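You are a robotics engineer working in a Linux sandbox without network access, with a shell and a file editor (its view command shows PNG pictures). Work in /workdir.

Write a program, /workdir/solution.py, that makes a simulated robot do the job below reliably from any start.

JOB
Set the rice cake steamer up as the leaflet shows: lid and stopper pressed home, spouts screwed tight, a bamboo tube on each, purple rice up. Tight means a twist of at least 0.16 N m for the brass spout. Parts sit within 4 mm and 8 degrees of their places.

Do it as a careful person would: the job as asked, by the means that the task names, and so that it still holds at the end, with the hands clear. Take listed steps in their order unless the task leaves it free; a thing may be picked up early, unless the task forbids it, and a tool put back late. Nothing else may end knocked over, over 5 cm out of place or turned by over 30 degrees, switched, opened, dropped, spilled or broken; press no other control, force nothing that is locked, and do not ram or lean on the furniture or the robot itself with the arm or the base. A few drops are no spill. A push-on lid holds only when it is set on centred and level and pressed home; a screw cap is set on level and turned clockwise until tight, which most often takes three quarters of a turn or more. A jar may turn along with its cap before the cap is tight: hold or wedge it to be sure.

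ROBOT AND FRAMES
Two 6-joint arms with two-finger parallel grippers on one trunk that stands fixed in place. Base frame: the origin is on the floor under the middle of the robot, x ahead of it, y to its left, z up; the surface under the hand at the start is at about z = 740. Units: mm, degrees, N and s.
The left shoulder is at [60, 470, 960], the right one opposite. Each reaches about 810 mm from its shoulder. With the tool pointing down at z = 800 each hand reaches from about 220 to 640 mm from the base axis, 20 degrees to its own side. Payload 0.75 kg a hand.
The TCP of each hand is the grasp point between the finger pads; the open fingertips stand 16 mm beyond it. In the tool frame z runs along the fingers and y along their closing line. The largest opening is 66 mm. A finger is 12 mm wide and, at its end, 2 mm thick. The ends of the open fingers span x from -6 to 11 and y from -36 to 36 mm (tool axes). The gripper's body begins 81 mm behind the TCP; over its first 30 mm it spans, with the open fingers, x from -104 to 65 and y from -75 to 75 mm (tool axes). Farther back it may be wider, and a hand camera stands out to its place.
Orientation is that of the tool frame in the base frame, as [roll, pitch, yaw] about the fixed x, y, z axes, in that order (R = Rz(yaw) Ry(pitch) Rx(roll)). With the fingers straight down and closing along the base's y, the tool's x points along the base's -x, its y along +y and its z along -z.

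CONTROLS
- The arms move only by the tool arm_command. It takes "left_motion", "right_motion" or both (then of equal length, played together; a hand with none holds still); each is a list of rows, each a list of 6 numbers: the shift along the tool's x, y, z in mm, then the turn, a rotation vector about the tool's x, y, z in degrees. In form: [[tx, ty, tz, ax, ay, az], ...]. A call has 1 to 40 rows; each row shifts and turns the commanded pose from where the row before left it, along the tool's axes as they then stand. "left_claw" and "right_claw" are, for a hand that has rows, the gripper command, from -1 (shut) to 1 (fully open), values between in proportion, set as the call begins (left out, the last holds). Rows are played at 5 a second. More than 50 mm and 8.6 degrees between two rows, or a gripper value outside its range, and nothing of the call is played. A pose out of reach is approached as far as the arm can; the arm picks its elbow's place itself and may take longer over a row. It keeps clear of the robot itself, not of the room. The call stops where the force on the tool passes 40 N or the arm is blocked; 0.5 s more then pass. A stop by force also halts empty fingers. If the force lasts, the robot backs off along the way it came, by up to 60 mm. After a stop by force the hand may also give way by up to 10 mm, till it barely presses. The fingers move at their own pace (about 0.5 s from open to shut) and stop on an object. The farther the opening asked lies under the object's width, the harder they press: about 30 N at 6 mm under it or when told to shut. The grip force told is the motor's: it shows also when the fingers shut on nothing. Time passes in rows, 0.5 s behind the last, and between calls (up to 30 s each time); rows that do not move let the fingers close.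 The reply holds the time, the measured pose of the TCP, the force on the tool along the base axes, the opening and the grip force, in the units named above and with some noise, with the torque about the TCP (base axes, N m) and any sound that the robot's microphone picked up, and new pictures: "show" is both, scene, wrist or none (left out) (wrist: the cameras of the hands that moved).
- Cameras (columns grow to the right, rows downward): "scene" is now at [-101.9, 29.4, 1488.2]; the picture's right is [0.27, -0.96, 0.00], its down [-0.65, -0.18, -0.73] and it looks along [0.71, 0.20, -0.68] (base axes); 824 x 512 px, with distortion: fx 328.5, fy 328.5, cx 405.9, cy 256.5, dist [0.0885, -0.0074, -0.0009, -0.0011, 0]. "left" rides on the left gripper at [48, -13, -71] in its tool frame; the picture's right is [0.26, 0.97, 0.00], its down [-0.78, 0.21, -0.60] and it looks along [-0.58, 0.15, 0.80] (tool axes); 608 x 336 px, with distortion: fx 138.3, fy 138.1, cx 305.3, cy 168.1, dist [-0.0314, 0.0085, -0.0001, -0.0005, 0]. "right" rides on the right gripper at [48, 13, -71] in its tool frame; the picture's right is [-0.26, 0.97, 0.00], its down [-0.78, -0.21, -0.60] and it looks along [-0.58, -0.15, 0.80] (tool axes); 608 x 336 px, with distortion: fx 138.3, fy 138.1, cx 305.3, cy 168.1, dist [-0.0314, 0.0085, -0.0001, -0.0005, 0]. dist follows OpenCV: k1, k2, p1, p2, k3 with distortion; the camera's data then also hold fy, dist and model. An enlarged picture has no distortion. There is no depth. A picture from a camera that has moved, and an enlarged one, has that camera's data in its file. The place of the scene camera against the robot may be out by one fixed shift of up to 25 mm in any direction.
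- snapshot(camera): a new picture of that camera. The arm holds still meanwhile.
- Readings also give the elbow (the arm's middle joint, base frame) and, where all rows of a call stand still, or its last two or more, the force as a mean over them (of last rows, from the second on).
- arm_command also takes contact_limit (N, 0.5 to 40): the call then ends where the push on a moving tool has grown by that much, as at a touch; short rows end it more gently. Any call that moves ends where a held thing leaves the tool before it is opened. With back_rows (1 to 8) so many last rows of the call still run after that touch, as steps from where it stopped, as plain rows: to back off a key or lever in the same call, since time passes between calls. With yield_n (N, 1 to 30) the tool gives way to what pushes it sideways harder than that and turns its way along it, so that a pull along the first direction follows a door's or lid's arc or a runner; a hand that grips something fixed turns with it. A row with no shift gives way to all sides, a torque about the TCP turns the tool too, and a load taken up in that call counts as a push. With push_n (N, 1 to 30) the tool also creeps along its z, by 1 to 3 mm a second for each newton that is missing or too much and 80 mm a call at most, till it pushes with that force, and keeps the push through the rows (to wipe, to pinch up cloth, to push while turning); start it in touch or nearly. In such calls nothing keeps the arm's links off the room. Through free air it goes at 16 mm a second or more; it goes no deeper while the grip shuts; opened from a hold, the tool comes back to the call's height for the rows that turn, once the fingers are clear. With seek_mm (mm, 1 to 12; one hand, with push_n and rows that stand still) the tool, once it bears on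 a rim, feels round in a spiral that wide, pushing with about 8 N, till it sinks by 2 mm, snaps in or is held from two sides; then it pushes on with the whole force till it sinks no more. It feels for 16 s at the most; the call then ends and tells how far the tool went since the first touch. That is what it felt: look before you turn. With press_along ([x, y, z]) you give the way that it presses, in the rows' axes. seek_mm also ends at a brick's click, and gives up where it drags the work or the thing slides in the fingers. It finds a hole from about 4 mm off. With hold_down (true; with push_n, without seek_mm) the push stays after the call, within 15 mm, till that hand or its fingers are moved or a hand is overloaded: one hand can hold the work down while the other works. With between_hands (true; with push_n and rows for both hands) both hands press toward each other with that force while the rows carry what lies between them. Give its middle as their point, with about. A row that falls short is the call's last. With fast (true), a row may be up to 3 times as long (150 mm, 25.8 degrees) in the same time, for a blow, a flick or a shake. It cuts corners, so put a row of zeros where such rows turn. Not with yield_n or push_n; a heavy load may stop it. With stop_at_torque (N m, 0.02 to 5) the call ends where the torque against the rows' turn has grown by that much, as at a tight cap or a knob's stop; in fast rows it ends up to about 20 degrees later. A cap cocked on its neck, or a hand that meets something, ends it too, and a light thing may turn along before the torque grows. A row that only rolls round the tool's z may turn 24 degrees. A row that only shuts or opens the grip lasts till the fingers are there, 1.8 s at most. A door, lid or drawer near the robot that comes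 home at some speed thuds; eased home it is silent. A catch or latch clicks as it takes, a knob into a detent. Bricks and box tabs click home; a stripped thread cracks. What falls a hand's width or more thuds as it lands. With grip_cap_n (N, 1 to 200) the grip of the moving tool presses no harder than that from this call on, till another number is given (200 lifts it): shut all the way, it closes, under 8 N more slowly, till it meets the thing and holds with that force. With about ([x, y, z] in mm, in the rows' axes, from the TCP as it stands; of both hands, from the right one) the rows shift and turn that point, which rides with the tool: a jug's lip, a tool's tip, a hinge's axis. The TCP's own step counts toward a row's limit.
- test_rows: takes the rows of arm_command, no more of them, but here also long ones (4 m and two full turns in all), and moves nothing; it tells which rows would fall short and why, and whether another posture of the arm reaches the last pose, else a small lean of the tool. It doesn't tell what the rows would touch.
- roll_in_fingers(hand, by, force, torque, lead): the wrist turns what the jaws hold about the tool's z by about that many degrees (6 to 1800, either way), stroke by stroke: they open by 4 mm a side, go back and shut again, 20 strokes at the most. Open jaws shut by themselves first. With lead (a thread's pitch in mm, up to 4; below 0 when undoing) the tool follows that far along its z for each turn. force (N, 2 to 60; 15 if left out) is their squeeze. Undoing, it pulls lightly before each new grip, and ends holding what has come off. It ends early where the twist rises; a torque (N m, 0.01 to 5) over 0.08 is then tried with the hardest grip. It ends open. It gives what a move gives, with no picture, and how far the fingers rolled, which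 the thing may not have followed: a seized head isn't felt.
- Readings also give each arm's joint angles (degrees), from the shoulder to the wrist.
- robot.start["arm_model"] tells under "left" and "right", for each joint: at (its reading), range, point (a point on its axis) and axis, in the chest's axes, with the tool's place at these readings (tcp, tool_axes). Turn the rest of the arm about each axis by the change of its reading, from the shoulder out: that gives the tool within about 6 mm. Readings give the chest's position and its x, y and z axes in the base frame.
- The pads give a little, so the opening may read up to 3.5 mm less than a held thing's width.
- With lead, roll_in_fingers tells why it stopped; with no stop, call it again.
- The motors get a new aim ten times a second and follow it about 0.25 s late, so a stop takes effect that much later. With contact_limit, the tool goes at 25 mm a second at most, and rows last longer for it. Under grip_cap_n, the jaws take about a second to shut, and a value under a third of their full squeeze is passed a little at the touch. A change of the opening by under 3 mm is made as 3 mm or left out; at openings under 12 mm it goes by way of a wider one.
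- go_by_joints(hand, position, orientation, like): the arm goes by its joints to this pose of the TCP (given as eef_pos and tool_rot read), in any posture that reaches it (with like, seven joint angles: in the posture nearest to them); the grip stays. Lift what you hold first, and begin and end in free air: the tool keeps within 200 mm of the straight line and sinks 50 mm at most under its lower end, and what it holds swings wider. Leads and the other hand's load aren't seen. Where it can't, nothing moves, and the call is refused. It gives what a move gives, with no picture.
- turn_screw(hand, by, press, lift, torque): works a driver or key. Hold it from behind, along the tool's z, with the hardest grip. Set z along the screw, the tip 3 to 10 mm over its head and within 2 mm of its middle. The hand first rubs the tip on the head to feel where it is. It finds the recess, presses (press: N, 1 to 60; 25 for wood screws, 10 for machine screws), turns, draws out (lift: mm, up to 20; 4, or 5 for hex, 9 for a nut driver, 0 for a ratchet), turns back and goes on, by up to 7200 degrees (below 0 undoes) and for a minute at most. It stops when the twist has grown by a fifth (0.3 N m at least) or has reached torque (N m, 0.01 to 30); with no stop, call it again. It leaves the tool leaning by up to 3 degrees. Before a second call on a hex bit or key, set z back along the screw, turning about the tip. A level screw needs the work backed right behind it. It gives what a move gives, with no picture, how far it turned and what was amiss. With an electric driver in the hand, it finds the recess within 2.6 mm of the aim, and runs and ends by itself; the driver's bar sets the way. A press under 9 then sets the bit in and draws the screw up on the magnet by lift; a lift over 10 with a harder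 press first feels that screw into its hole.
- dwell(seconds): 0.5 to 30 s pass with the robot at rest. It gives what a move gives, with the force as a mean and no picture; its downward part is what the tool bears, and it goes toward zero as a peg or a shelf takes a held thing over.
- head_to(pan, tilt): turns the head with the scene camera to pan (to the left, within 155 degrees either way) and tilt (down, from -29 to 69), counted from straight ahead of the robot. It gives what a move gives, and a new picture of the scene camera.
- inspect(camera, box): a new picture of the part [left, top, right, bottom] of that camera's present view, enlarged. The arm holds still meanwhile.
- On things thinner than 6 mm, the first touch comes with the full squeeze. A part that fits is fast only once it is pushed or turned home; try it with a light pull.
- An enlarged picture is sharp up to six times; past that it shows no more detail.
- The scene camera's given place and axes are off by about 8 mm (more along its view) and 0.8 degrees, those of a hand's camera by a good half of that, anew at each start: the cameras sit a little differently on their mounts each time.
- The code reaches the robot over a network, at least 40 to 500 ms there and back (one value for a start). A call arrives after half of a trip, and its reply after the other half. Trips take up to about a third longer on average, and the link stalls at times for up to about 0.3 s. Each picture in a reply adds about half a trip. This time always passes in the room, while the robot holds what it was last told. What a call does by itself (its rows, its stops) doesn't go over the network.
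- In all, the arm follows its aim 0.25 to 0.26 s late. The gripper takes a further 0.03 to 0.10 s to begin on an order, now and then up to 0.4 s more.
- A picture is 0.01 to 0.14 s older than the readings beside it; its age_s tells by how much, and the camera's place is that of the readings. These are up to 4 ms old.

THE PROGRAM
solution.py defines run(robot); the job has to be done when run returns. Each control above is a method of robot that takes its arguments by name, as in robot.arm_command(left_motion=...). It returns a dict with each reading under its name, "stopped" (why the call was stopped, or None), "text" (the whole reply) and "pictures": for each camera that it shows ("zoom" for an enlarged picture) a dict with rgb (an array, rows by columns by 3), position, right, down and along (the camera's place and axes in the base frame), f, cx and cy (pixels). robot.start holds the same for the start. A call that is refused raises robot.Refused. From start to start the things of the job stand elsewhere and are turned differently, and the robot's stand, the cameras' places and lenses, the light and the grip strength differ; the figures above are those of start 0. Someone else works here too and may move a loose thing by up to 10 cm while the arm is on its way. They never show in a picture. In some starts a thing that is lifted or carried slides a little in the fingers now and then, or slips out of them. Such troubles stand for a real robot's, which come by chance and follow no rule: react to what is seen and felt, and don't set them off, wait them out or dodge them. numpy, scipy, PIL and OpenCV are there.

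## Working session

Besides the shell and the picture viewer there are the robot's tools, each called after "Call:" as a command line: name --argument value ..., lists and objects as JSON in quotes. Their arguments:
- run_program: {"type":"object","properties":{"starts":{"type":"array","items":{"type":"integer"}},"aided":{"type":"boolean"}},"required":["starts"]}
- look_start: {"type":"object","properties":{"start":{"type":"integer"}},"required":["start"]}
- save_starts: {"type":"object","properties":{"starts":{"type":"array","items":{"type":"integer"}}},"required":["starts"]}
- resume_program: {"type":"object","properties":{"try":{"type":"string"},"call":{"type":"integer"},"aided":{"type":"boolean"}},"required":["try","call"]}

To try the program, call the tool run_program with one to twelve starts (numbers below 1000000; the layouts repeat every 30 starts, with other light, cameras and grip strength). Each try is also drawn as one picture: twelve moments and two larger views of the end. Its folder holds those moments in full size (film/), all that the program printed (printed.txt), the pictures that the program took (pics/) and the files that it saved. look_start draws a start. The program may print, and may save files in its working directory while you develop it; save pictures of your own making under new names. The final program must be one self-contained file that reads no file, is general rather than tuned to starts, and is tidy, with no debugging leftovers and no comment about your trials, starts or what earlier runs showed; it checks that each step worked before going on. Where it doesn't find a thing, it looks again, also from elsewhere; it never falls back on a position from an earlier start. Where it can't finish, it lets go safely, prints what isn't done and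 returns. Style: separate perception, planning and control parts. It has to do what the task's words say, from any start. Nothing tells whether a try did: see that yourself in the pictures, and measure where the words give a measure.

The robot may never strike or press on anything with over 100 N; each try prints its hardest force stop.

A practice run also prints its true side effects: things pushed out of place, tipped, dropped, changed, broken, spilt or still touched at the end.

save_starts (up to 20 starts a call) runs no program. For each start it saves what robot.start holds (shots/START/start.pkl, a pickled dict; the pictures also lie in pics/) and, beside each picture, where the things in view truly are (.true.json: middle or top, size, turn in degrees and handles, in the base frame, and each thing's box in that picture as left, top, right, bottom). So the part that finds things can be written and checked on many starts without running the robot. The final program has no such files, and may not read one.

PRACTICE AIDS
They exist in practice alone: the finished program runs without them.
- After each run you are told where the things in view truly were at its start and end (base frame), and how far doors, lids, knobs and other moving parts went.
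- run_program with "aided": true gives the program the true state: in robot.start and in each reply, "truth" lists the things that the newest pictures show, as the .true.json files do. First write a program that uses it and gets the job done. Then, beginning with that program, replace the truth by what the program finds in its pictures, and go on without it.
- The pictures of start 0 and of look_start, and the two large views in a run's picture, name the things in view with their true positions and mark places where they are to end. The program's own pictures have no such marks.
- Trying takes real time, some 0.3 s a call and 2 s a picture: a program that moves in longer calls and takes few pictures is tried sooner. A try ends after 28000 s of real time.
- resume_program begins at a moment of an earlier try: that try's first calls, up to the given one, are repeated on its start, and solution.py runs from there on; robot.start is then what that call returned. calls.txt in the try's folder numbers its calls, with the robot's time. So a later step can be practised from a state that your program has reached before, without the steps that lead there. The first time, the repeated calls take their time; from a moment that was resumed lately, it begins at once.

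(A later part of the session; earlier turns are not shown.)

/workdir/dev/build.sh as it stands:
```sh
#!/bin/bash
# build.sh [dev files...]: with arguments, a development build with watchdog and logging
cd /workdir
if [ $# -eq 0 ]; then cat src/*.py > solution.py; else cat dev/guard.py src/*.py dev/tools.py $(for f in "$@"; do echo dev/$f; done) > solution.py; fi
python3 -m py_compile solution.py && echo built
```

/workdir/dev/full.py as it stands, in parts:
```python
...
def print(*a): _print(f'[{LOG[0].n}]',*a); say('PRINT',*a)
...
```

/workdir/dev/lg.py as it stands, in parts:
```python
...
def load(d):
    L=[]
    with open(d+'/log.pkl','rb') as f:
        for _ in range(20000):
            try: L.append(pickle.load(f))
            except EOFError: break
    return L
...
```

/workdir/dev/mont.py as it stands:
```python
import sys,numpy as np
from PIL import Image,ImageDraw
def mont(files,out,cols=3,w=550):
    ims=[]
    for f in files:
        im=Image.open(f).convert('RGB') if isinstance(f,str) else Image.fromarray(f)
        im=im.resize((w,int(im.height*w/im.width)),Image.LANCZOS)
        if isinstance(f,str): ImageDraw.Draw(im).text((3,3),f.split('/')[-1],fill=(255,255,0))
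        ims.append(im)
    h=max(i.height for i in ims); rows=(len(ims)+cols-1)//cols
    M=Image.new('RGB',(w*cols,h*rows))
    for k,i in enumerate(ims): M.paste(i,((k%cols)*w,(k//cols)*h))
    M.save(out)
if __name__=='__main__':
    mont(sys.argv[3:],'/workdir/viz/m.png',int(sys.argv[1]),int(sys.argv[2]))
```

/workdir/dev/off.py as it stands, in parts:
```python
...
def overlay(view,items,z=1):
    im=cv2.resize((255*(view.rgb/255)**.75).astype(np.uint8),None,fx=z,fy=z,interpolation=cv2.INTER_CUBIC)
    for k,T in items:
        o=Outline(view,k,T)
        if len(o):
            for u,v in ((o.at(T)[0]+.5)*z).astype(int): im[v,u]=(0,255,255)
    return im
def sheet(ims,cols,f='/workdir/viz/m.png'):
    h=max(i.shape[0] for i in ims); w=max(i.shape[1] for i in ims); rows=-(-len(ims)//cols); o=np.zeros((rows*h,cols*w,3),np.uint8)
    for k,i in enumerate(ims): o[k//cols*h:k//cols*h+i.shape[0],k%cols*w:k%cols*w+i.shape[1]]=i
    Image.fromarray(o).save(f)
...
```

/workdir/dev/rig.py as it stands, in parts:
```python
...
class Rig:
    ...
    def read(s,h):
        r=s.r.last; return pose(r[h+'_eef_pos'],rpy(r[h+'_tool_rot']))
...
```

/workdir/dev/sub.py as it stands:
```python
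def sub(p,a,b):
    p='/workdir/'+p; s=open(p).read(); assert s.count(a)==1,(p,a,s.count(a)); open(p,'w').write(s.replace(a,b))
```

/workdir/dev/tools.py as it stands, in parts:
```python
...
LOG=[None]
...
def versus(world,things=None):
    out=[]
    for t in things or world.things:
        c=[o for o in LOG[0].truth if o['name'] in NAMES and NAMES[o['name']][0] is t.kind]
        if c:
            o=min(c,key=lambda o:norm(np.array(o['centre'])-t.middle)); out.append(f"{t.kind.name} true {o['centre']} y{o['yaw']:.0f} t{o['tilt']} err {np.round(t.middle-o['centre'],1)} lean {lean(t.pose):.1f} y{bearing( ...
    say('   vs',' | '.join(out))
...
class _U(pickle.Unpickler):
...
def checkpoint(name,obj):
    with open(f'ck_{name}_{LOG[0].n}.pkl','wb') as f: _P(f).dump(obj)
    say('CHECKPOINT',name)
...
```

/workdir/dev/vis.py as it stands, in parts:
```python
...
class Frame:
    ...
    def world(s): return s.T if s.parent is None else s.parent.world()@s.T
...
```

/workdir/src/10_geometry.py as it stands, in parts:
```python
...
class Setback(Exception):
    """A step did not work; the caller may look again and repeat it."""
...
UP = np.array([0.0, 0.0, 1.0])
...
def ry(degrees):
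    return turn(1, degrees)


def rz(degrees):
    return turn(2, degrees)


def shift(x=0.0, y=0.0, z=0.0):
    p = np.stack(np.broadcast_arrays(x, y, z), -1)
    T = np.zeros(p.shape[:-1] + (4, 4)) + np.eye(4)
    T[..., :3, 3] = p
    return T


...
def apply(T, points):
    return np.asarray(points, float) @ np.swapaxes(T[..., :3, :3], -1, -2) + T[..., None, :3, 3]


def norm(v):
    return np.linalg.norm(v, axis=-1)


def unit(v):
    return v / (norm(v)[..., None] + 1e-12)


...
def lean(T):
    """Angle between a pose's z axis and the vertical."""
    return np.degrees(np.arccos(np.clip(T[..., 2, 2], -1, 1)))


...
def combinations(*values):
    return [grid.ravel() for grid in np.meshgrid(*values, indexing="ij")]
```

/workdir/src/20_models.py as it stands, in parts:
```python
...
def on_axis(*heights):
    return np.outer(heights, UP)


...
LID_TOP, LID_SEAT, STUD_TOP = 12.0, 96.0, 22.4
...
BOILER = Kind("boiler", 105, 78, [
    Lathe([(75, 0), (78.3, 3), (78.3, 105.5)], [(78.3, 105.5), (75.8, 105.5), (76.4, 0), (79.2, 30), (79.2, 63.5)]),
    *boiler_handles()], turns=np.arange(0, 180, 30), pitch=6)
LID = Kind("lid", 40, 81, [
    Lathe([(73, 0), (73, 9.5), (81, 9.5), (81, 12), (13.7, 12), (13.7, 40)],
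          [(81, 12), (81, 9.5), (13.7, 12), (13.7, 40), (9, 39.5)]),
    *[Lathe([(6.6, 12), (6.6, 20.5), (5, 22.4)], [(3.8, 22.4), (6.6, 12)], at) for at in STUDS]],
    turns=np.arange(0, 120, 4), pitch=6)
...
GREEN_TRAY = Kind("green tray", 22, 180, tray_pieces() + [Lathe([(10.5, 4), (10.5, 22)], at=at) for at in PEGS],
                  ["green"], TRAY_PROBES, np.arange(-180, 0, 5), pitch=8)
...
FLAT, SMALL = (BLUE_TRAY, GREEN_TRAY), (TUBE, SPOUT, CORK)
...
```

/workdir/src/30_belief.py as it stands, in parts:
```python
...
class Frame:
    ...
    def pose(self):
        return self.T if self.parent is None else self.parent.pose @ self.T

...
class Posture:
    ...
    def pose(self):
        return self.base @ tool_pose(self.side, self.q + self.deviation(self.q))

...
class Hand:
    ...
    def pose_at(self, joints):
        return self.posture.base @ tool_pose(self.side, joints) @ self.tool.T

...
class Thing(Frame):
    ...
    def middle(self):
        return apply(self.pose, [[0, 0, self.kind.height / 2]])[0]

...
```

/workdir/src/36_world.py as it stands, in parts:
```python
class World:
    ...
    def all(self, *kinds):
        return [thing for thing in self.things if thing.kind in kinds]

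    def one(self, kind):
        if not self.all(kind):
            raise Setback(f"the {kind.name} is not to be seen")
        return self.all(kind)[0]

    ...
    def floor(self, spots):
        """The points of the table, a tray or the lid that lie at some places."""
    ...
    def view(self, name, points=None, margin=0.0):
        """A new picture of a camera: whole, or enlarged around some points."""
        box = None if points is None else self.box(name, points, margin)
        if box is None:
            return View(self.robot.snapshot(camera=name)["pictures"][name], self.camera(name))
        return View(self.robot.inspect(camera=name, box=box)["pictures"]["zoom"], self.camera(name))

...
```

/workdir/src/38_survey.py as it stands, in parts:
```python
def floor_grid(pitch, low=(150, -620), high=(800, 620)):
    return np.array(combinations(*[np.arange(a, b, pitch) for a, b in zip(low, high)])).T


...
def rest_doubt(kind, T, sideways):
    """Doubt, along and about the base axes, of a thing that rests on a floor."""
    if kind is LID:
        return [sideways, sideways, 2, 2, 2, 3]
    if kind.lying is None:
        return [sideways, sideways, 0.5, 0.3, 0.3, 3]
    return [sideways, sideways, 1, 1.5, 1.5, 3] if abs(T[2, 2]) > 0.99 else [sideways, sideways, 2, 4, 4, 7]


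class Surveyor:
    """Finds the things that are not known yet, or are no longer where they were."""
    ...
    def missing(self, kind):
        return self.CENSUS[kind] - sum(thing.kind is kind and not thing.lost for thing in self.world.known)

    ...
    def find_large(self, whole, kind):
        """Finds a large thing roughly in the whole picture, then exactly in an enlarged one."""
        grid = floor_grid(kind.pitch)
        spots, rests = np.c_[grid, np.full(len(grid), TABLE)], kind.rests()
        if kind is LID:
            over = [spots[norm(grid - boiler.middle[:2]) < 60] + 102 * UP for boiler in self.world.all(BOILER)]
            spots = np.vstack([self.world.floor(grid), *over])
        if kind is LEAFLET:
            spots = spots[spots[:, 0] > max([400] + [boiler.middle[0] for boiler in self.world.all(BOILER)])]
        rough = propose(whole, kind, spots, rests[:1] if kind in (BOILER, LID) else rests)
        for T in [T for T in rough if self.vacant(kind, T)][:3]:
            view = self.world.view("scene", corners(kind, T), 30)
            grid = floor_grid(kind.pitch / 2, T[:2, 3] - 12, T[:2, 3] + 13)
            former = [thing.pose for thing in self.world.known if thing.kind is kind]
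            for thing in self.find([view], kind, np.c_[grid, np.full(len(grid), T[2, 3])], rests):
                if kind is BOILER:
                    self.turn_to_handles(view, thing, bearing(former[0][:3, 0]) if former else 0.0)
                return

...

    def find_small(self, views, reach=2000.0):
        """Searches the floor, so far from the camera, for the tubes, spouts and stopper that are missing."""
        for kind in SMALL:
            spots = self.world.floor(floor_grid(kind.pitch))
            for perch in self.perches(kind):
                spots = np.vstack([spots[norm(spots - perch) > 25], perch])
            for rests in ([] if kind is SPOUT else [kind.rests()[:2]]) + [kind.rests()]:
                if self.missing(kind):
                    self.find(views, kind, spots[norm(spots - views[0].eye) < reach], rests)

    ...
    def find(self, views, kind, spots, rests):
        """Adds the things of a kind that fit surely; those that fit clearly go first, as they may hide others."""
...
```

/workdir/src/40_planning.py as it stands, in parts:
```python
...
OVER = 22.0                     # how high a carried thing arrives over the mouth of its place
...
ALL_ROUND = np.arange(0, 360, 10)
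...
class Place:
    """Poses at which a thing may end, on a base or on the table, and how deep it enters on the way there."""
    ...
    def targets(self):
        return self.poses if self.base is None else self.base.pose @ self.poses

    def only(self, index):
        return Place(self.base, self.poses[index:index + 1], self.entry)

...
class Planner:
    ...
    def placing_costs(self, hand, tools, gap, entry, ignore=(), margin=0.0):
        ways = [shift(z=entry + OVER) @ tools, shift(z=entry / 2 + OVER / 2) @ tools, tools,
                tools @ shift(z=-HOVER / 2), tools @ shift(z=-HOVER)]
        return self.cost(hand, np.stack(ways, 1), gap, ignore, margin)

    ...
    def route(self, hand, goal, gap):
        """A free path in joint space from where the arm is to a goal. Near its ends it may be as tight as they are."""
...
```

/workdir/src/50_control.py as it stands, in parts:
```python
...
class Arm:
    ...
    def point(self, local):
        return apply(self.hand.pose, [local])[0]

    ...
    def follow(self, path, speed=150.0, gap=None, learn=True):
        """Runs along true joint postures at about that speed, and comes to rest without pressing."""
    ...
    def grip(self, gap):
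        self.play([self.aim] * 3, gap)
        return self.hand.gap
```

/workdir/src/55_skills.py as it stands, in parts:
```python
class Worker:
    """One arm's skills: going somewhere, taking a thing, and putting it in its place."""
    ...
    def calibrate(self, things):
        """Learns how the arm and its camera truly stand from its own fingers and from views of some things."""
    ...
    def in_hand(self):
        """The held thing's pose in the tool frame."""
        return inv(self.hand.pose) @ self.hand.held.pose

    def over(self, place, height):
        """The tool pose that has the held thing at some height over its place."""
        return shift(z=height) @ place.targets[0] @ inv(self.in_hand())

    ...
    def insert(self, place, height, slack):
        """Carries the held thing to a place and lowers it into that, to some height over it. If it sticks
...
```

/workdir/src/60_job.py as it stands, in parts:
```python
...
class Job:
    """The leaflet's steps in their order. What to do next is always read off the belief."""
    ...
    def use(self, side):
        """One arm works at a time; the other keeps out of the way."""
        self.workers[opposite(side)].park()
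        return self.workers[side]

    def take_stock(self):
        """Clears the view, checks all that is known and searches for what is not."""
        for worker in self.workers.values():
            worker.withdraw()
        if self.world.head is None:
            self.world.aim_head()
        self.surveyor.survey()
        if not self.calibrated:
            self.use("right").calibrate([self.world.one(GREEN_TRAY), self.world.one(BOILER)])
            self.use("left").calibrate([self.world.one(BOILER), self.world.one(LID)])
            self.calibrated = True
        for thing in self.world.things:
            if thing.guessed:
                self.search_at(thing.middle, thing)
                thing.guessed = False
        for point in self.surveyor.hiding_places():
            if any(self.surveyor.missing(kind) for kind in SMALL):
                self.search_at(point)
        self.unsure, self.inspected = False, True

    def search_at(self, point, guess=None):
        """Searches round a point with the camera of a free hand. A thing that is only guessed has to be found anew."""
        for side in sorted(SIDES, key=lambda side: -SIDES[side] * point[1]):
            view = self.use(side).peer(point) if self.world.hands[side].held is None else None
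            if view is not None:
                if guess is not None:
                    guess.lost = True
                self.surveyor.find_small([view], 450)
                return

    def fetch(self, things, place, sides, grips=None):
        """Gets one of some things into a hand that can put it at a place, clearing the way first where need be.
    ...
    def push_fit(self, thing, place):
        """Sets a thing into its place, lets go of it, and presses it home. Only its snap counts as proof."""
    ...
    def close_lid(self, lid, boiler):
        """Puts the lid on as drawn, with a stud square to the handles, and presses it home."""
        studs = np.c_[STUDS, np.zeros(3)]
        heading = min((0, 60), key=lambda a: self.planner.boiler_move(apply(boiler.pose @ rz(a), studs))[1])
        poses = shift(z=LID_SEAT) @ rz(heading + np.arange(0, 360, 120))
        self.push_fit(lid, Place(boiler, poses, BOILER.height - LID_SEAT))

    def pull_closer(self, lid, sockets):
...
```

```bash
cd /workdir; timeout 100 python3 - <<'E'
exec(open('/workdir/dev/sub.py').read())
sub('src/38_survey.py','''    def find_small(self, views, reach=2000.0):''','''    def find_fallen_lid(self, view, point):
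        """Searches round a point for the lid, however it leans. How its studs stand remains a guess."""
        spots = self.world.floor(floor_grid(LID.pitch, point[:2] - 110, point[:2] + 111))
        tilts, headings = combinations(np.arange(0, 80, 8), ALL_ROUND)
        rests = shift(z=(LID.radius - 4) * np.sin(np.radians(tilts))) @ rz(headings) @ ry(tilts)
        for lid in self.find([view], LID, spots, rests):
            lid.guessed = True

    def find_small(self, views, reach=2000.0):''')
sub('src/38_survey.py','''        return [sideways, sideways, 2, 2, 2, 3]
''','''        return [sideways, sideways, 2, 2, 2, 3] if lean(T) < 1 else [sideways, sideways, 4, 4, 4, 5]
''')
sub('src/60_job.py','''            self.use("right").calibrate([self.world.one(GREEN_TRAY), self.world.one(BOILER)])
            self.use("left").calibrate([self.world.one(BOILER), self.world.one(LID)])
            self.calibrated = True
        for thing in self.world.things:
''','''            self.use("right").calibrate([*self.world.all(GREEN_TRAY), self.world.one(BOILER)])
            self.use("left").calibrate([self.world.one(BOILER), *self.world.all(LID)])
            self.calibrated = True
        for thing in self.world.all(*SMALL):
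''')
sub('src/60_job.py','''            if any(self.surveyor.missing(kind) for kind in SMALL):''','''            if any(self.surveyor.missing(kind) for kind in (LID, *SMALL)):''')
sub('src/60_job.py','''                self.surveyor.find_small([view], 450)
''','''                self.surveyor.find_fallen_lid(view, point)
                self.surveyor.find_small([view], 450)
''')
sub('src/60_job.py','''        """Puts the lid on as drawn, with a stud square to the handles, and presses it home."""
''','''        """Puts the lid on as drawn, with a stud square to the handles, and presses it home. If its studs are
        only guessed, it is first laid on loosely, to be looked at anew."""
''')
sub('src/60_job.py','''        poses = shift(z=LID_SEAT) @ rz(heading + np.arange(0, 360, 120))
        self.push_fit(lid, Place(boiler, poses, BOILER.height - LID_SEAT))
''','''        place = Place(boiler, shift(z=LID_SEAT) @ rz(heading + np.arange(0, 360, 120)), BOILER.height - LID_SEAT)
        if lid.guessed:
            self.fetch([lid], place, ("left", "right")).insert(place, 3, 3)
            lid.guessed, lid.lost, self.unsure = False, True, True
        else:
            self.push_fit(lid, place)
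''')
E
cat > dev/lid.py <<'E'

_carry=Worker.carry; DONE=[]
def carry(s,place):
    if not DONE:
        DONE.append(1)
        rng=np.random.default_rng(int(abs(LOG[0].start['left_eef_pos'][0]*10+LOG[0].start['right_eef_pos'][1]*1000)))
        pl=place.only(s.placing_costs(place).argmin()); path=s.route(s.over(pl,pl.entry+OVER)); want=rng.uniform(35,150)
        d=norm((s.hand.pose_at(path)@s.in_hand())[:,:2,3]-pl.targets[0,:2,3]); k=np.flatnonzero(d<want)[0]
        s.arm.follow(path[:k+1]); where=s.hand.held.middle.round()
        s.arm.grip(s.grip.opening+10); time.sleep(1); s.arm.grip(0)
        raise Setback(f'injected drop of the lid at {where}, {d[k]:.0f} from the boiler')
    return _carry(s,place)
Worker.carry=carry
_ffl=Surveyor.find_fallen_lid; NV=[0]
def ffl(s,view,point):
    if s.missing(LID):
        checkpoint('view',(s,view,point)); NV[0]+=1
    _ffl(s,view,point); versus(s.world,s.world.all(LID,BOILER))
    if NV[0]>=3 and s.missing(LID): raise Quit
Surveyor.find_fallen_lid=ffl
class Quit(Exception): pass
def fit_spout(s,*a): raise Quit
Job.fit_spout=Job.pull_closer=fit_spout
_run2=run
def run(robot):
    try: _run2(robot)
    except Quit: pass
_sig.alarm(1200)
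E
dev/build.sh full.py lid.py
```

```text
built
```

Call:
run_program --starts '[90,91,92,93,95,96,97,98]' --aided true

```text
start 90: the program ran to its end; ended at 349 s after 118 calls; force stops 0; side effects: none; picture: runs/030_start90/film.png
truly, at the start (base frame, mm): steamer boiler middle [518.0, 73.0, 792.0], turned -46.0 degrees; bamboo tube middle [550.0, -135.0, 819.0], turned 90.0 degrees; bamboo tube middle [452.0, -292.0, 819.0], turned -22.0 degrees; bamboo tube middle [541.0, -229.0, 819.0], turned 79.0 degrees; steamer lid middle [459.0, 338.0, 765.0], turned 16.0 degrees; cork stopper middle [571.0, 446.0, 758.0], turned 57.0 degrees; brass spout middle [425.0, -135.0, 764.0], turned 90.0 degrees; brass spout middle [449.0, -240.0, 757.0], turned 178.0 degrees; brass spout middle [604.0, -282.0, 757.0], turned -92.0 degrees; green tray middle [490.0, -205.0, 751.0], turned -90.0 degrees
truly, at the end (base frame, mm): steamer boiler middle [518.0, 71.0, 793.0], turned -46.0 degrees; bamboo tube middle [550.0, -135.0, 819.0], turned 90.0 degrees; bamboo tube middle [452.0, -292.0, 819.0], turned -22.0 degrees; bamboo tube middle [541.0, -229.0, 819.0], turned 79.0 degrees; steamer lid middle [518.0, 71.0, 857.0], turned 78.0 degrees; cork stopper middle [566.0, 458.0, 758.0], turned 55.0 degrees; brass spout middle [425.0, -135.0, 764.0], turned 90.0 degrees; brass spout middle [449.0, -240.0, 757.0], turned 178.0 degrees; brass spout middle [604.0, -282.0, 757.0], turned -92.0 degrees; leaflet middle [815.0, -19.0, 873.0], turned -97.0 degrees; green tray middle [490.0, -205.0, 751.0], turned -90.0 degrees; blue tray middle [488.0, 414.0, 747.0], turned -67.0 degrees
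[46] Setback: injected drop of the lid at [529. 197. 904.], 130 from the boiler
[68] Setback: the left arm was stopped: stopped in row 7 (left hand): the held thing left the tool; the commanded pose is now the measured one

start 91: the program ran to its end; ended at 355 s after 111 calls; force stops 0; side effects: none; picture: runs/030_start91/film.png
truly, at the start (base frame, mm): steamer boiler middle [531.0, 62.0, 792.0], turned 153.0 degrees; bamboo tube middle [550.0, -135.0, 819.0], turned 90.0 degrees; bamboo tube middle [519.0, -206.0, 819.0], turned -164.0 degrees; bamboo tube middle [337.0, -308.0, 815.0], turned 14.0 degrees; steamer lid middle [429.0, 352.0, 764.0], turned -87.0 degrees; cork stopper middle [556.0, 368.0, 758.0], turned -73.0 degrees; brass spout middle [425.0, -135.0, 764.0], turned 90.0 degrees; brass spout middle [457.0, -213.0, 757.0], turned -105.0 degrees; brass spout middle [495.0, -284.0, 757.0], turned 136.0 degrees; blue tray middle [464.0, 354.0, 747.0], turned -87.0 degrees; green tray middle [490.0, -205.0, 751.0], turned -90.0 degrees
truly, at the end (base frame, mm): steamer boiler middle [528.0, 53.0, 793.0], turned 154.0 degrees; bamboo tube middle [550.0, -135.0, 819.0], turned 90.0 degrees; bamboo tube middle [519.0, -206.0, 819.0], turned -164.0 degrees; bamboo tube middle [337.0, -308.0, 815.0], turned 14.0 degrees; steamer lid middle [528.0, 53.0, 857.0], turned 34.0 degrees; cork stopper middle [400.0, 430.0, 758.0], turned 48.0 degrees; brass spout middle [425.0, -135.0, 764.0], turned 90.0 degrees; brass spout middle [457.0, -213.0, 757.0], turned -105.0 degrees; brass spout middle [495.0, -284.0, 757.0], turned 136.0 degrees; leaflet middle [808.0, 147.0, 873.0], turned -87.0 degrees; green tray middle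 [490.0, -205.0, 751.0], turned -90.0 degrees; blue tray middle [465.0, 355.0, 747.0], turned -87.0 degrees
[40] Setback: injected drop of the lid at [530. 152. 899.], 87 from the boiler

start 92: the program ran to its end; ended at 241 s after 98 calls; force stops 1, the hardest at 40 N; side effects: none; picture: runs/030_start92/film.png
truly, at the start (base frame, mm): steamer boiler middle [485.0, 69.0, 792.0], turned 151.0 degrees; bamboo tube middle [550.0, -135.0, 819.0], turned 90.0 degrees; bamboo tube middle [588.0, -277.0, 819.0], turned 166.0 degrees; bamboo tube middle [438.0, -286.0, 819.0], turned -49.0 degrees; steamer lid middle [456.0, 389.0, 764.0], turned -101.0 degrees; cork stopper middle [570.0, 350.0, 758.0], turned 0.0 degrees; brass spout middle [425.0, -135.0, 764.0], turned 90.0 degrees; brass spout middle [516.0, -290.0, 757.0], turned -144.0 degrees; brass spout middle [656.0, -222.0, 753.0], turned 43.0 degrees; green tray middle [490.0, -205.0, 751.0], turned -90.0 degrees
truly, at the end (base frame, mm): steamer boiler middle [483.0, 65.0, 793.0], turned 152.0 degrees; bamboo tube middle [550.0, -135.0, 819.0], turned 90.0 degrees; bamboo tube middle [588.0, -277.0, 819.0], turned 166.0 degrees; bamboo tube middle [438.0, -286.0, 819.0], turned -49.0 degrees; steamer lid middle [483.0, 65.0, 857.0], turned 152.0 degrees; cork stopper middle [575.0, 355.0, 758.0], turned 2.0 degrees; brass spout middle [425.0, -135.0, 764.0], turned 90.0 degrees; brass spout middle [516.0, -290.0, 757.0], turned -144.0 degrees; brass spout middle [656.0, -222.0, 753.0], turned 43.0 degrees; leaflet middle [798.0, 49.0, 873.0], turned -100.0 degrees; green tray middle [490.0, -205.0, 751.0], turned -90.0 degrees; blue tray middle [495.0, 386.0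, 747.0], turned -98.0 degrees
[40] Setback: injected drop of the lid at [511. 160. 894.], 96 from the boiler

start 93: the program ran to its end; ended at 238 s after 99 calls; force stops 0; side effects: none; picture: runs/030_start93/film.png
truly, at the start (base frame, mm): steamer boiler middle [523.0, 79.0, 792.0], turned 8.0 degrees; bamboo tube middle [543.0, -191.0, 819.0], turned 98.0 degrees; bamboo tube middle [604.0, -251.0, 819.0], turned -7.0 degrees; bamboo tube middle [507.0, -327.0, 819.0], turned -45.0 degrees; steamer lid middle [447.0, 358.0, 764.0], turned -85.0 degrees; cork stopper middle [588.0, 371.0, 758.0], turned -157.0 degrees; brass spout middle [419.0, -209.0, 764.0], turned 98.0 degrees; brass spout middle [378.0, -258.0, 757.0], turned 113.0 degrees; brass spout middle [561.0, -355.0, 757.0], turned -174.0 degrees; green tray middle [493.0, -269.0, 751.0], turned -82.0 degrees; blue tray middle [482.0, 362.0, 747.0], turned -85.0 degrees
truly, at the end (base frame, mm): steamer boiler middle [523.0, 79.0, 793.0], turned 8.0 degrees; bamboo tube middle [543.0, -191.0, 819.0], turned 98.0 degrees; bamboo tube middle [604.0, -251.0, 819.0], turned -7.0 degrees; bamboo tube middle [507.0, -327.0, 819.0], turned -45.0 degrees; steamer lid middle [523.0, 79.0, 857.0], turned -173.0 degrees; cork stopper middle [592.0, 378.0, 758.0], turned -156.0 degrees; brass spout middle [419.0, -209.0, 764.0], turned 98.0 degrees; brass spout middle [378.0, -258.0, 757.0], turned 113.0 degrees; brass spout middle [561.0, -355.0, 757.0], turned -174.0 degrees; leaflet middle [792.0, 49.0, 873.0], turned -100.0 degrees; blue tray middle [490.0, 368.0, 747.0], turned -80.0 degrees; green tray middle [493.0, -269.0, 751.0], turned -82.0 degrees
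[45] Setback: injected drop of the lid at [540. 174. 904.], 97 from the boiler

start 95: the program ran to its end; ended at 352 s after 136 calls; force stops 0; side effects: none; picture: runs/030_start95/film.png
truly, at the start (base frame, mm): steamer boiler middle [476.0, 39.0, 792.0], turned -6.0 degrees; bamboo tube middle [581.0, -181.0, 819.0], turned 88.0 degrees; bamboo tube middle [512.0, -344.0, 819.0], turned -48.0 degrees; bamboo tube middle [631.0, -261.0, 819.0], turned 91.0 degrees; steamer lid middle [406.0, 363.0, 765.0], turned 74.0 degrees; cork stopper middle [532.0, 322.0, 758.0], turned -97.0 degrees; brass spout middle [456.0, -177.0, 764.0], turned 88.0 degrees; brass spout middle [434.0, -228.0, 757.0], turned 49.0 degrees; brass spout middle [451.0, -317.0, 764.0], turned 88.0 degrees; green tray middle [519.0, -249.0, 751.0], turned -92.0 degrees
truly, at the end (base frame, mm): steamer boiler middle [476.0, 38.0, 793.0], turned -6.0 degrees; bamboo tube middle [581.0, -181.0, 819.0], turned 88.0 degrees; bamboo tube middle [512.0, -344.0, 819.0], turned -48.0 degrees; bamboo tube middle [631.0, -261.0, 819.0], turned 91.0 degrees; steamer lid middle [476.0, 38.0, 857.0], turned 175.0 degrees; cork stopper middle [532.0, 324.0, 758.0], turned -97.0 degrees; brass spout middle [456.0, -177.0, 764.0], turned 88.0 degrees; brass spout middle [434.0, -228.0, 757.0], turned 49.0 degrees; brass spout middle [451.0, -317.0, 764.0], turned 88.0 degrees; green tray middle [519.0, -249.0, 751.0], turned -92.0 degrees; leaflet middle [814.0, 55.0, 873.0], turned -98.0 degrees; blue tray middle [461.0, 361.0, 747.0], turned -96.0 degrees
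[40] Setback: injected drop of the lid at [493. 176. 897.], 136 from the boiler

start 96: the program ran to its end; ended at 500 s after 146 calls; force stops 0; side effects: none; picture: runs/030_start96/film.png
truly, at the start (base frame, mm): steamer boiler middle [422.0, 35.0, 792.0], turned 18.0 degrees; bamboo tube middle [447.0, -172.0, 819.0], turned 93.0 degrees; bamboo tube middle [454.0, -340.0, 819.0], turned 167.0 degrees; bamboo tube middle [344.0, -259.0, 819.0], turned 82.0 degrees; steamer lid middle [408.0, 298.0, 764.0], turned -178.0 degrees; cork stopper middle [521.0, 359.0, 758.0], turned -112.0 degrees; brass spout middle [322.0, -178.0, 764.0], turned 93.0 degrees; brass spout middle [401.0, -327.0, 757.0], turned 46.0 degrees; brass spout middle [505.0, -304.0, 757.0], turned -35.0 degrees; green tray middle [390.0, -245.0, 751.0], turned -87.0 degrees; leaflet middle [699.0, -16.0, 873.0], turned -88.0 degrees; blue tray middle [403.0, 325.0, 747.0], turned -83.0 degrees
truly, at the end (base frame, mm): steamer boiler middle [422.0, 35.0, 793.0], turned 18.0 degrees; bamboo tube middle [447.0, -172.0, 819.0], turned 93.0 degrees; bamboo tube middle [454.0, -340.0, 819.0], turned 167.0 degrees; bamboo tube middle [344.0, -259.0, 819.0], turned 82.0 degrees; steamer lid middle [452.0, 97.0, 865.0], turned -123.0 degrees; cork stopper middle [521.0, 359.0, 758.0], turned -112.0 degrees; brass spout middle [322.0, -178.0, 764.0], turned 93.0 degrees; brass spout middle [401.0, -327.0, 757.0], turned 46.0 degrees; brass spout middle [505.0, -304.0, 757.0], turned -35.0 degrees; blue tray middle [403.0, 325.0, 747.0], turned -83.0 degrees; green tray middle [390.0, -245.0, 751.0], turned -87.0 degrees
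[47] Setback: injected drop of the lid at [457.  97. 896.], 69 from the boiler
[66] Setback: the lid is not where it was
[79] Setback: there is no way to take the lid
[94] Setback: the lid is not where it was
[116] Setback: the fingers closed to 0 mm on the lid
[141] Setback: the fingers closed to 0 mm on the lid
[146] Not done: lid, 0 of 1 fitted.
[146] Not done: spout, 0 of 3 fitted.
[146] Not done: stopper, 0 of 1 fitted.
[146] Not done: tube, 0 of 3 fitted.

start 97: the program ran to its end; ended at 250 s after 91 calls; force stops 0; side effects: none; picture: runs/030_start97/film.png
truly, at the start (base frame, mm): steamer boiler middle [403.0, 61.0, 792.0], turned 28.0 degrees; bamboo tube middle [434.0, -157.0, 819.0], turned 92.0 degrees; bamboo tube middle [394.0, -238.0, 819.0], turned -35.0 degrees; bamboo tube middle [548.0, -328.0, 815.0], turned 159.0 degrees; steamer lid middle [345.0, 351.0, 764.0], turned -35.0 degrees; cork stopper middle [495.0, 293.0, 758.0], turned 36.0 degrees; brass spout middle [309.0, -161.0, 764.0], turned 92.0 degrees; brass spout middle [300.0, -277.0, 757.0], turned 105.0 degrees; brass spout middle [493.0, -235.0, 757.0], turned -77.0 degrees; blue tray middle [399.0, 357.0, 747.0], turned -103.0 degrees; green tray middle [376.0, -229.0, 751.0], turned -88.0 degrees; leaflet middle [694.0, 131.0, 873.0], turned -90.0 degrees
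truly, at the end (base frame, mm): steamer boiler middle [403.0, 61.0, 793.0], turned 28.0 degrees; bamboo tube middle [434.0, -157.0, 819.0], turned 92.0 degrees; bamboo tube middle [394.0, -238.0, 819.0], turned -35.0 degrees; bamboo tube middle [548.0, -328.0, 815.0], turned 159.0 degrees; steamer lid middle [403.0, 61.0, 857.0], turned -91.0 degrees; cork stopper middle [495.0, 296.0, 758.0], turned 39.0 degrees; brass spout middle [309.0, -161.0, 764.0], turned 92.0 degrees; brass spout middle [300.0, -277.0, 757.0], turned 105.0 degrees; brass spout middle [493.0, -235.0, 757.0], turned -77.0 degrees; leaflet middle [694.0, 131.0, 873.0], turned -90.0 degrees; green tray middle [376.0, -229.0, 751.0], turned -88.0 degrees; blue tray middle [398.0, 357.0, 747.0], turned -103.0 degrees
[42] Setback: injected drop of the lid at [421. 194. 902.], 134 from the boiler

start 98: the program ran to its end; ended at 234 s after 64 calls; force stops 0; side effects: none; picture: runs/030_start98/film.png
truly, at the start (base frame, mm): steamer boiler middle [473.0, 31.0, 792.0], turned 7.0 degrees; bamboo tube middle [525.0, -233.0, 819.0], turned 94.0 degrees; bamboo tube middle [572.0, -366.0, 819.0], turned 33.0 degrees; bamboo tube middle [469.0, -377.0, 819.0], turned 40.0 degrees; steamer lid middle [408.0, 292.0, 764.0], turned -150.0 degrees; cork stopper middle [551.0, 317.0, 758.0], turned -110.0 degrees; brass spout middle [400.0, -240.0, 764.0], turned 94.0 degrees; brass spout middle [293.0, -389.0, 753.0], turned 49.0 degrees; brass spout middle [492.0, -289.0, 757.0], turned 99.0 degrees; blue tray middle [437.0, 280.0, 747.0], turned -88.0 degrees; green tray middle [470.0, -306.0, 751.0], turned -86.0 degrees
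truly, at the end (base frame, mm): steamer boiler middle [473.0, 31.0, 793.0], turned 7.0 degrees; bamboo tube middle [525.0, -233.0, 819.0], turned 94.0 degrees; bamboo tube middle [572.0, -366.0, 819.0], turned 33.0 degrees; bamboo tube middle [469.0, -377.0, 819.0], turned 40.0 degrees; steamer lid middle [479.0, 156.0, 816.0], turned -86.0 degrees; cork stopper middle [551.0, 318.0, 758.0], turned -110.0 degrees; brass spout middle [400.0, -240.0, 764.0], turned 94.0 degrees; brass spout middle [293.0, -389.0, 753.0], turned 49.0 degrees; brass spout middle [492.0, -289.0, 757.0], turned 99.0 degrees; green tray middle [470.0, -306.0, 751.0], turned -86.0 degrees; blue tray middle [438.0, 282.0, 747.0], turned -87.0 degrees; leaflet middle [742.0, 26.0, 873.0], turned -92.0 degrees
[40] Setback: injected drop of the lid at [486. 157. 966.], 126 from the boiler
[55] Setback: there is no way to take the lid
```

```bash
cd /workdir; for s in 90 91 92 93 95 96 97 98; do echo == $s; awk '/injected/{f=1} f' runs/030_start$s/debug.txt | grep -E "CHECKPOINT view|vs lid.*\| boiler|vs boiler.*\| lid|TAKE|STOCK|stopped|PRINT" | head -7 | sed -E 's/ (lea|tub|spo|sto|blu|gre)\[[^ ]*//g' | cut -c1-250; done; timeout 60 python3 dev/mont.py 4 400 $(for s in 90 91 92 93 95 96 97 98; do ls runs/030_start$s/pics/*scene.png | sed -n 3p; done)
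```

```text
== 90
[46 163s] PRINT Setback: injected drop of the lid at [529. 197. 904.], 130 from the boiler
[59 195s] CHECKPOINT view
[59 195s]    vs boiler true [518.0, 72.0, 793.0] y-46 t0 err [-0.9 -4.8  0.2] lean 0.5 y-47 | lid true [538.0, 220.0, 799.0] y2 t37 err [ 2.2 -5.3 -0.4] lean 37.4 y90
[59 195s] STOCK boi[517,67,793]l1 lid[540,215,799]l37?
[59 195s] TAKE left lid [540.18 214.73 798.63] cost 6.7 pitch 15 roll 0 h 22.75 aux False
[68 247s]    reply: stopped in row 7 (left hand): the held thing left the tool; the commanded pose is now the measured one
[68 247s] PRINT Setback: the left arm was stopped: stopped in row 7 (left hand): the held thing left the tool; the commanded pose is now the measured one
== 91
[40 126s] PRINT Setback: injected drop of the lid at [530. 152. 899.], 87 from the boiler
[51 172s]    vs boiler true [528.0, 53.0, 793.0] y154 t0 err [-0.7  1.6  0. ] lean 0.4 y-25 | lid true [589.0, 332.0, 773.0] y81 t7 err [ 1.7  3.1 -3.9] lean 6.8 y81
[54 182s]    vs boiler true [528.0, 53.0, 793.0] y154 t0 err [-1.   1.4 -0. ] lean 0.4 y-25 | lid true [589.0, 332.0, 773.0] y81 t7 err [ 1.6  2.8 -3.9] lean 6.9 y81
[56 203s]    vs boiler true [528.0, 53.0, 793.0] y154 t0 err [-1.2  1.  -0. ] lean 0.4 y-25 | lid true [589.0, 332.0, 773.0] y81 t7 err [ 1.5  2.5 -3.9] lean 6.9 y81
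[58 218s]    vs boiler true [528.0, 53.0, 793.0] y154 t0 err [-1.4  1.  -0. ] lean 0.4 y-25 | lid true [589.0, 332.0, 773.0] y81 t7 err [ 1.3  2.4 -3.9] lean 6.9 y81
[61 237s]    vs boiler true [528.0, 53.0, 793.0] y154 t0 err [-2.   1.4  0. ] lean 0.4 y-25 | lid true [589.0, 332.0, 773.0] y81 t7 err [ 0.7  2.8 -4. ] lean 6.9 y81
[64 246s]    vs boiler true [528.0, 53.0, 793.0] y154 t0 err [-2.   1.4  0. ] lean 0.4 y-25 | lid true [589.0, 332.0, 773.0] y81 t7 err [ 0.7  2.7 -4. ] lean 6.9 y81
== 92
[40 132s] PRINT Setback: injected drop of the lid at [511. 160. 894.], 96 from the boiler
[50 142s] STOCK boi[485,65,793]l0 lid[578,221,764]l7
[50 142s] TAKE left lid [578.21 221.26 763.56] cost 5.9 pitch 15 roll 0 h 22.75 aux False
[98 241s]    vs lid true [482.0, 65.0, 858.0] y152 t0 err [1.9 1.4 0.2] lean 0.2 y32 | boiler true [483.0, 65.0, 793.0] y152 t0 err [ 0.2  1.4 -0. ] lean 0.4 y-28
== 93
[45 141s] PRINT Setback: injected drop of the lid at [540. 174. 904.], 97 from the boiler
[54 149s] STOCK boi[530,78,793]l0 lid[584,228,766]l7
[54 149s] TAKE left lid [584.45 228.14 765.93] cost 7.1 pitch 15 roll 0 h 22.75 aux False
[99 238s]    vs lid true [523.0, 79.0, 858.0] y-173 t0 err [4.6 2.2 0.8] lean 0.4 y67 | boiler true [523.0, 79.0, 793.0] y8 t0 err [5.  2.1 0.6] lean 0.3 y7
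== 95
[40 135s] PRINT Setback: injected drop of the lid at [493. 176. 897.], 136 from the boiler
[52 161s] CHECKPOINT view
[52 161s]    vs boiler true [476.0, 38.0, 793.0] y-6 t0 err [ 5.1 -1.4  0.2] lean 0.3 y-6 | lid true [488.0, 186.0, 809.0] y-1 t36 err [ 3.  -4.3 -1.3] lean 34.2 y111
[52 161s] STOCK boi[481,37,793]l0 lid[491,182,808]l34?
[52 161s] TAKE left lid [491.03 181.74 807.69] cost 6.7 pitch 15 roll 0 h 22.75 aux False
[92 261s] STOCK boi[485,35,794]l0 lid[484,34,858]l1
[92 261s] TAKE left lid [484.13  34.23 858.32] cost 5.5 pitch 15 roll 0 h 22.75 aux False
== 96
[47 150s] PRINT Setback: injected drop of the lid at [457.  97. 896.], 69 from the boiler
[59 177s] CHECKPOINT view
[62 216s] CHECKPOINT view
[62 216s]    vs boiler true [422.0, 35.0, 793.0] y18 t0 err [ 6.9 -1.1 -0.1] lean 0.4 y17 | lid true [452.0, 97.0, 865.0] y-123 t0 err [ 122.8 -258.4  -44.3] lean 55.8 y-1
[62 216s] STOCK boi[429,34,793]l0 lid[575,-161,821]l56?
[63 250s] TAKE right lid [ 574.81 -161.44  820.68] cost 10.8 pitch 55 roll 0 h 24.75 aux False
[66 255s] PRINT Setback: the lid is not where it was
== 97
[42 140s] PRINT Setback: injected drop of the lid at [421. 194. 902.], 134 from the boiler
[51 149s] STOCK boi[400,61,794]l1 lid[431,219,767]l10
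[51 149s] TAKE left lid [430.94 218.78 766.96] cost 5.0 pitch 0 roll 0 h 22.0 aux False
[91 250s]    vs lid true [404.0, 61.0, 858.0] y-91 t0 err [-1.6  4.6  1.7] lean 0.6 y29 | boiler true [403.0, 61.0, 793.0] y28 t0 err [-0.4  4.8  0.4] lean 0.4 y28
== 98
[40 122s] PRINT Setback: injected drop of the lid at [486. 157. 966.], 126 from the boiler
[51 144s] CHECKPOINT view
[54 182s] CHECKPOINT view
[54 182s]    vs boiler true [473.0, 31.0, 793.0] y7 t0 err [4.7 0.3 0.5] lean 0.2 y6 | lid true [479.0, 156.0, 816.0] y-86 t53 err [  98.7 -391.    13.5] lean 65.3 y9
[54 182s] STOCK boi[478,31,794]l0 lid[578,-235,830]l65?
[55 216s] PRINT Setback: there is no way to take the lid
[64 234s] CHECKPOINT view
```

```bash
cd /workdir; cat > dev/l1.py <<'E'
exec(open('/workdir/dev/off.py').read())
import time
ims=[]
for f in sys.argv[1:]:
    with open(f,'rb') as h: s,view,point=_U(h).load()
    T=[]; _t=Surveyor.trial
    def trial(self,*a):
        m=_t(self,*a); T.append(m); return m
    Surveyor.trial=trial; t0=time.process_time()
    s.find_fallen_lid(view,point); Surveyor.trial=_t
    T.sort(key=evidence,reverse=True)
    print(f[5:],point.round(),'FOUND' if not s.missing(LID) else 'none','%.0fs'%(time.process_time()-t0),' | '.join(f"{m.scores[0]:.2f} sh{m.outlines[0].share:.2f} {apply(m.pose(0),on_axis(20))[0].round()} l{lean(m.pose(0)):.0f}" for m in T[:3]),flush=True)
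    ims.append(overlay(view,[(LID,m.pose(0)) for m in T[:1]]))
sheet([cv2.resize(i,(520,288)) for i in ims],3)
E
timeout 550 python3 dev/l1.py runs/030_start*/ck_view*.pkl
```

```text
030_start90/ck_view_59.pkl [531. 198. 740.] FOUND 63s 0.56 sh0.85 [540. 215. 799.] l37 | 0.43 sh0.82 [539. 212. 796.] l23 | 0.42 sh0.86 [545. 207. 773.] l11
030_start95/ck_view_52.pkl [494. 175. 740.] FOUND 48s 0.49 sh0.75 [491. 182. 809.] l34 | 0.39 sh0.66 [570. 226. 815.] l59 | 0.39 sh0.72 [551. 243. 827.] l61
030_start96/ck_view_59.pkl [458.  97. 740.] none 59s 0.41 sh0.12 [529. -17. 815.] l56 | 0.31 sh0.14 [546.  -4. 819.] l76
030_start96/ck_view_62.pkl [ 521. -196.  744.] FOUND 65s 0.63 sh1.00 [ 574. -162.  822.] l56 | 0.56 sh1.00 [ 507. -250.  825.] l68 | 0.56 sh0.74 [ 580. -121.  812.] l56
030_start96/ck_view_78.pkl [ 574. -162.  740.] FOUND 63s 0.59 sh0.49 [ 578. -116.  817.] l62 | 0.43 sh0.58 [ 624. -107.  813.] l67 | 0.44 sh0.52 [ 577. -162.  824.] l61
030_start96/ck_view_90.pkl [ 577. -116.  740.] FOUND 48s 0.68 sh0.77 [554. -77. 815.] l42 | 0.58 sh0.80 [551. -77. 814.] l44 | 0.80 sh0.30 [ 630. -176.  818.] l71
030_start98/ck_view_51.pkl [487. 157. 740.] none 49s 0.40 sh0.70 [557. 216. 825.] l61 | 0.37 sh0.70 [546. 245. 827.] l60 | 0.58 sh0.13 [566.  90. 815.] l60
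030_start98/ck_view_54.pkl [ 605. -262.  744.] FOUND 49s 0.61 sh0.61 [ 577. -235.  831.] l65 | 0.56 sh0.70 [ 588. -201.  816.] l70 | 0.69 sh0.46 [ 696. -205.  820.] l69
030_start98/ck_view_64.pkl [ 578. -235.  744.] none 49s 0.42 sh0.78 [ 635. -216.  811.] l60 | 0.41 sh0.78 [ 631. -222.  819.] l60 | 0.38 sh0.84 [ 635. -214.  808.] l59
```

View /workdir/viz/m.png

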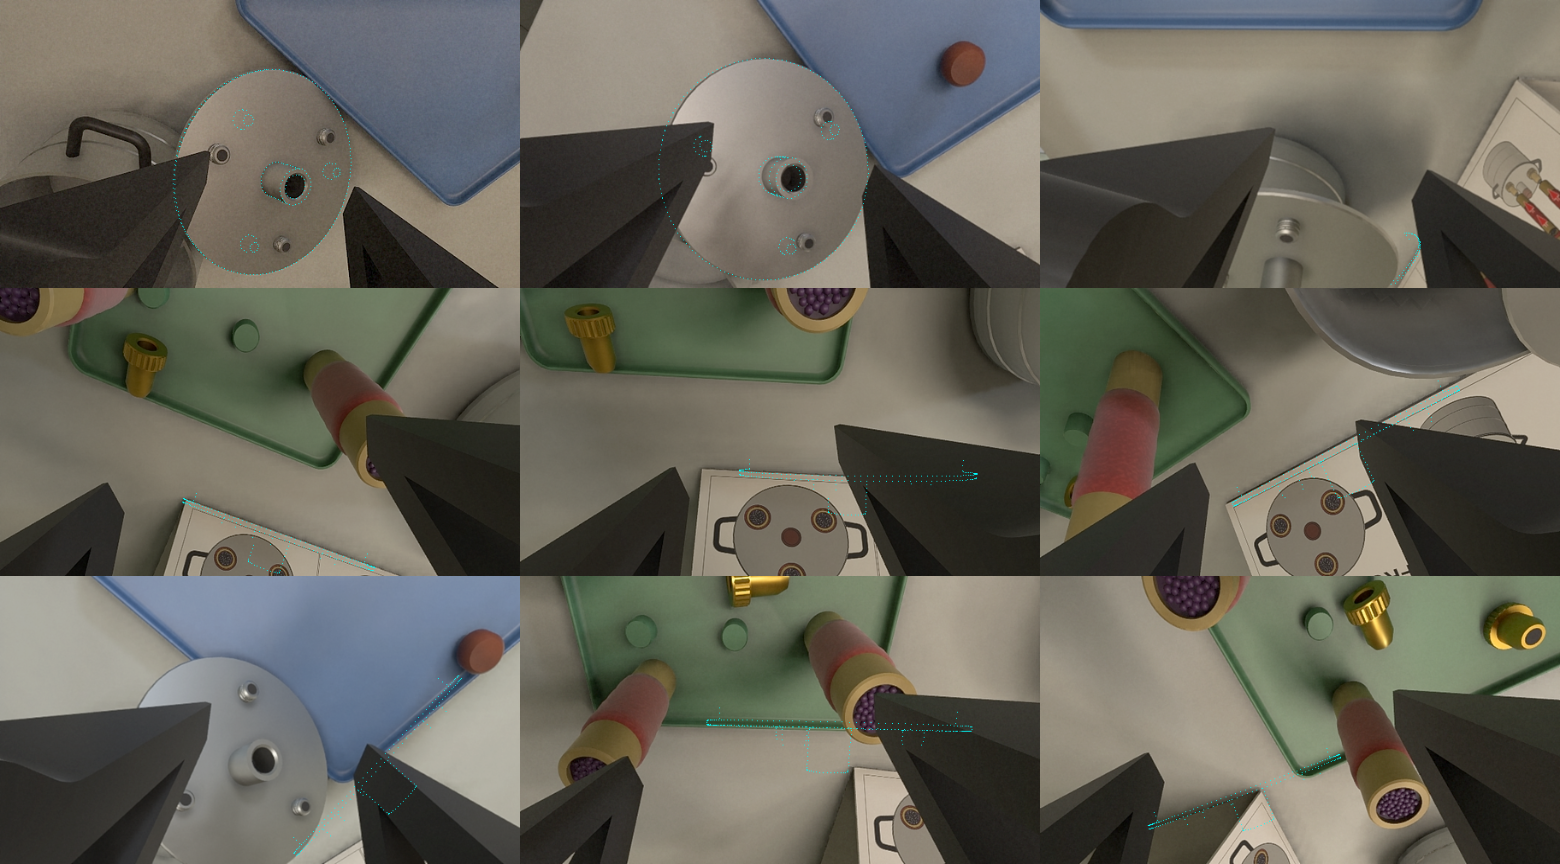

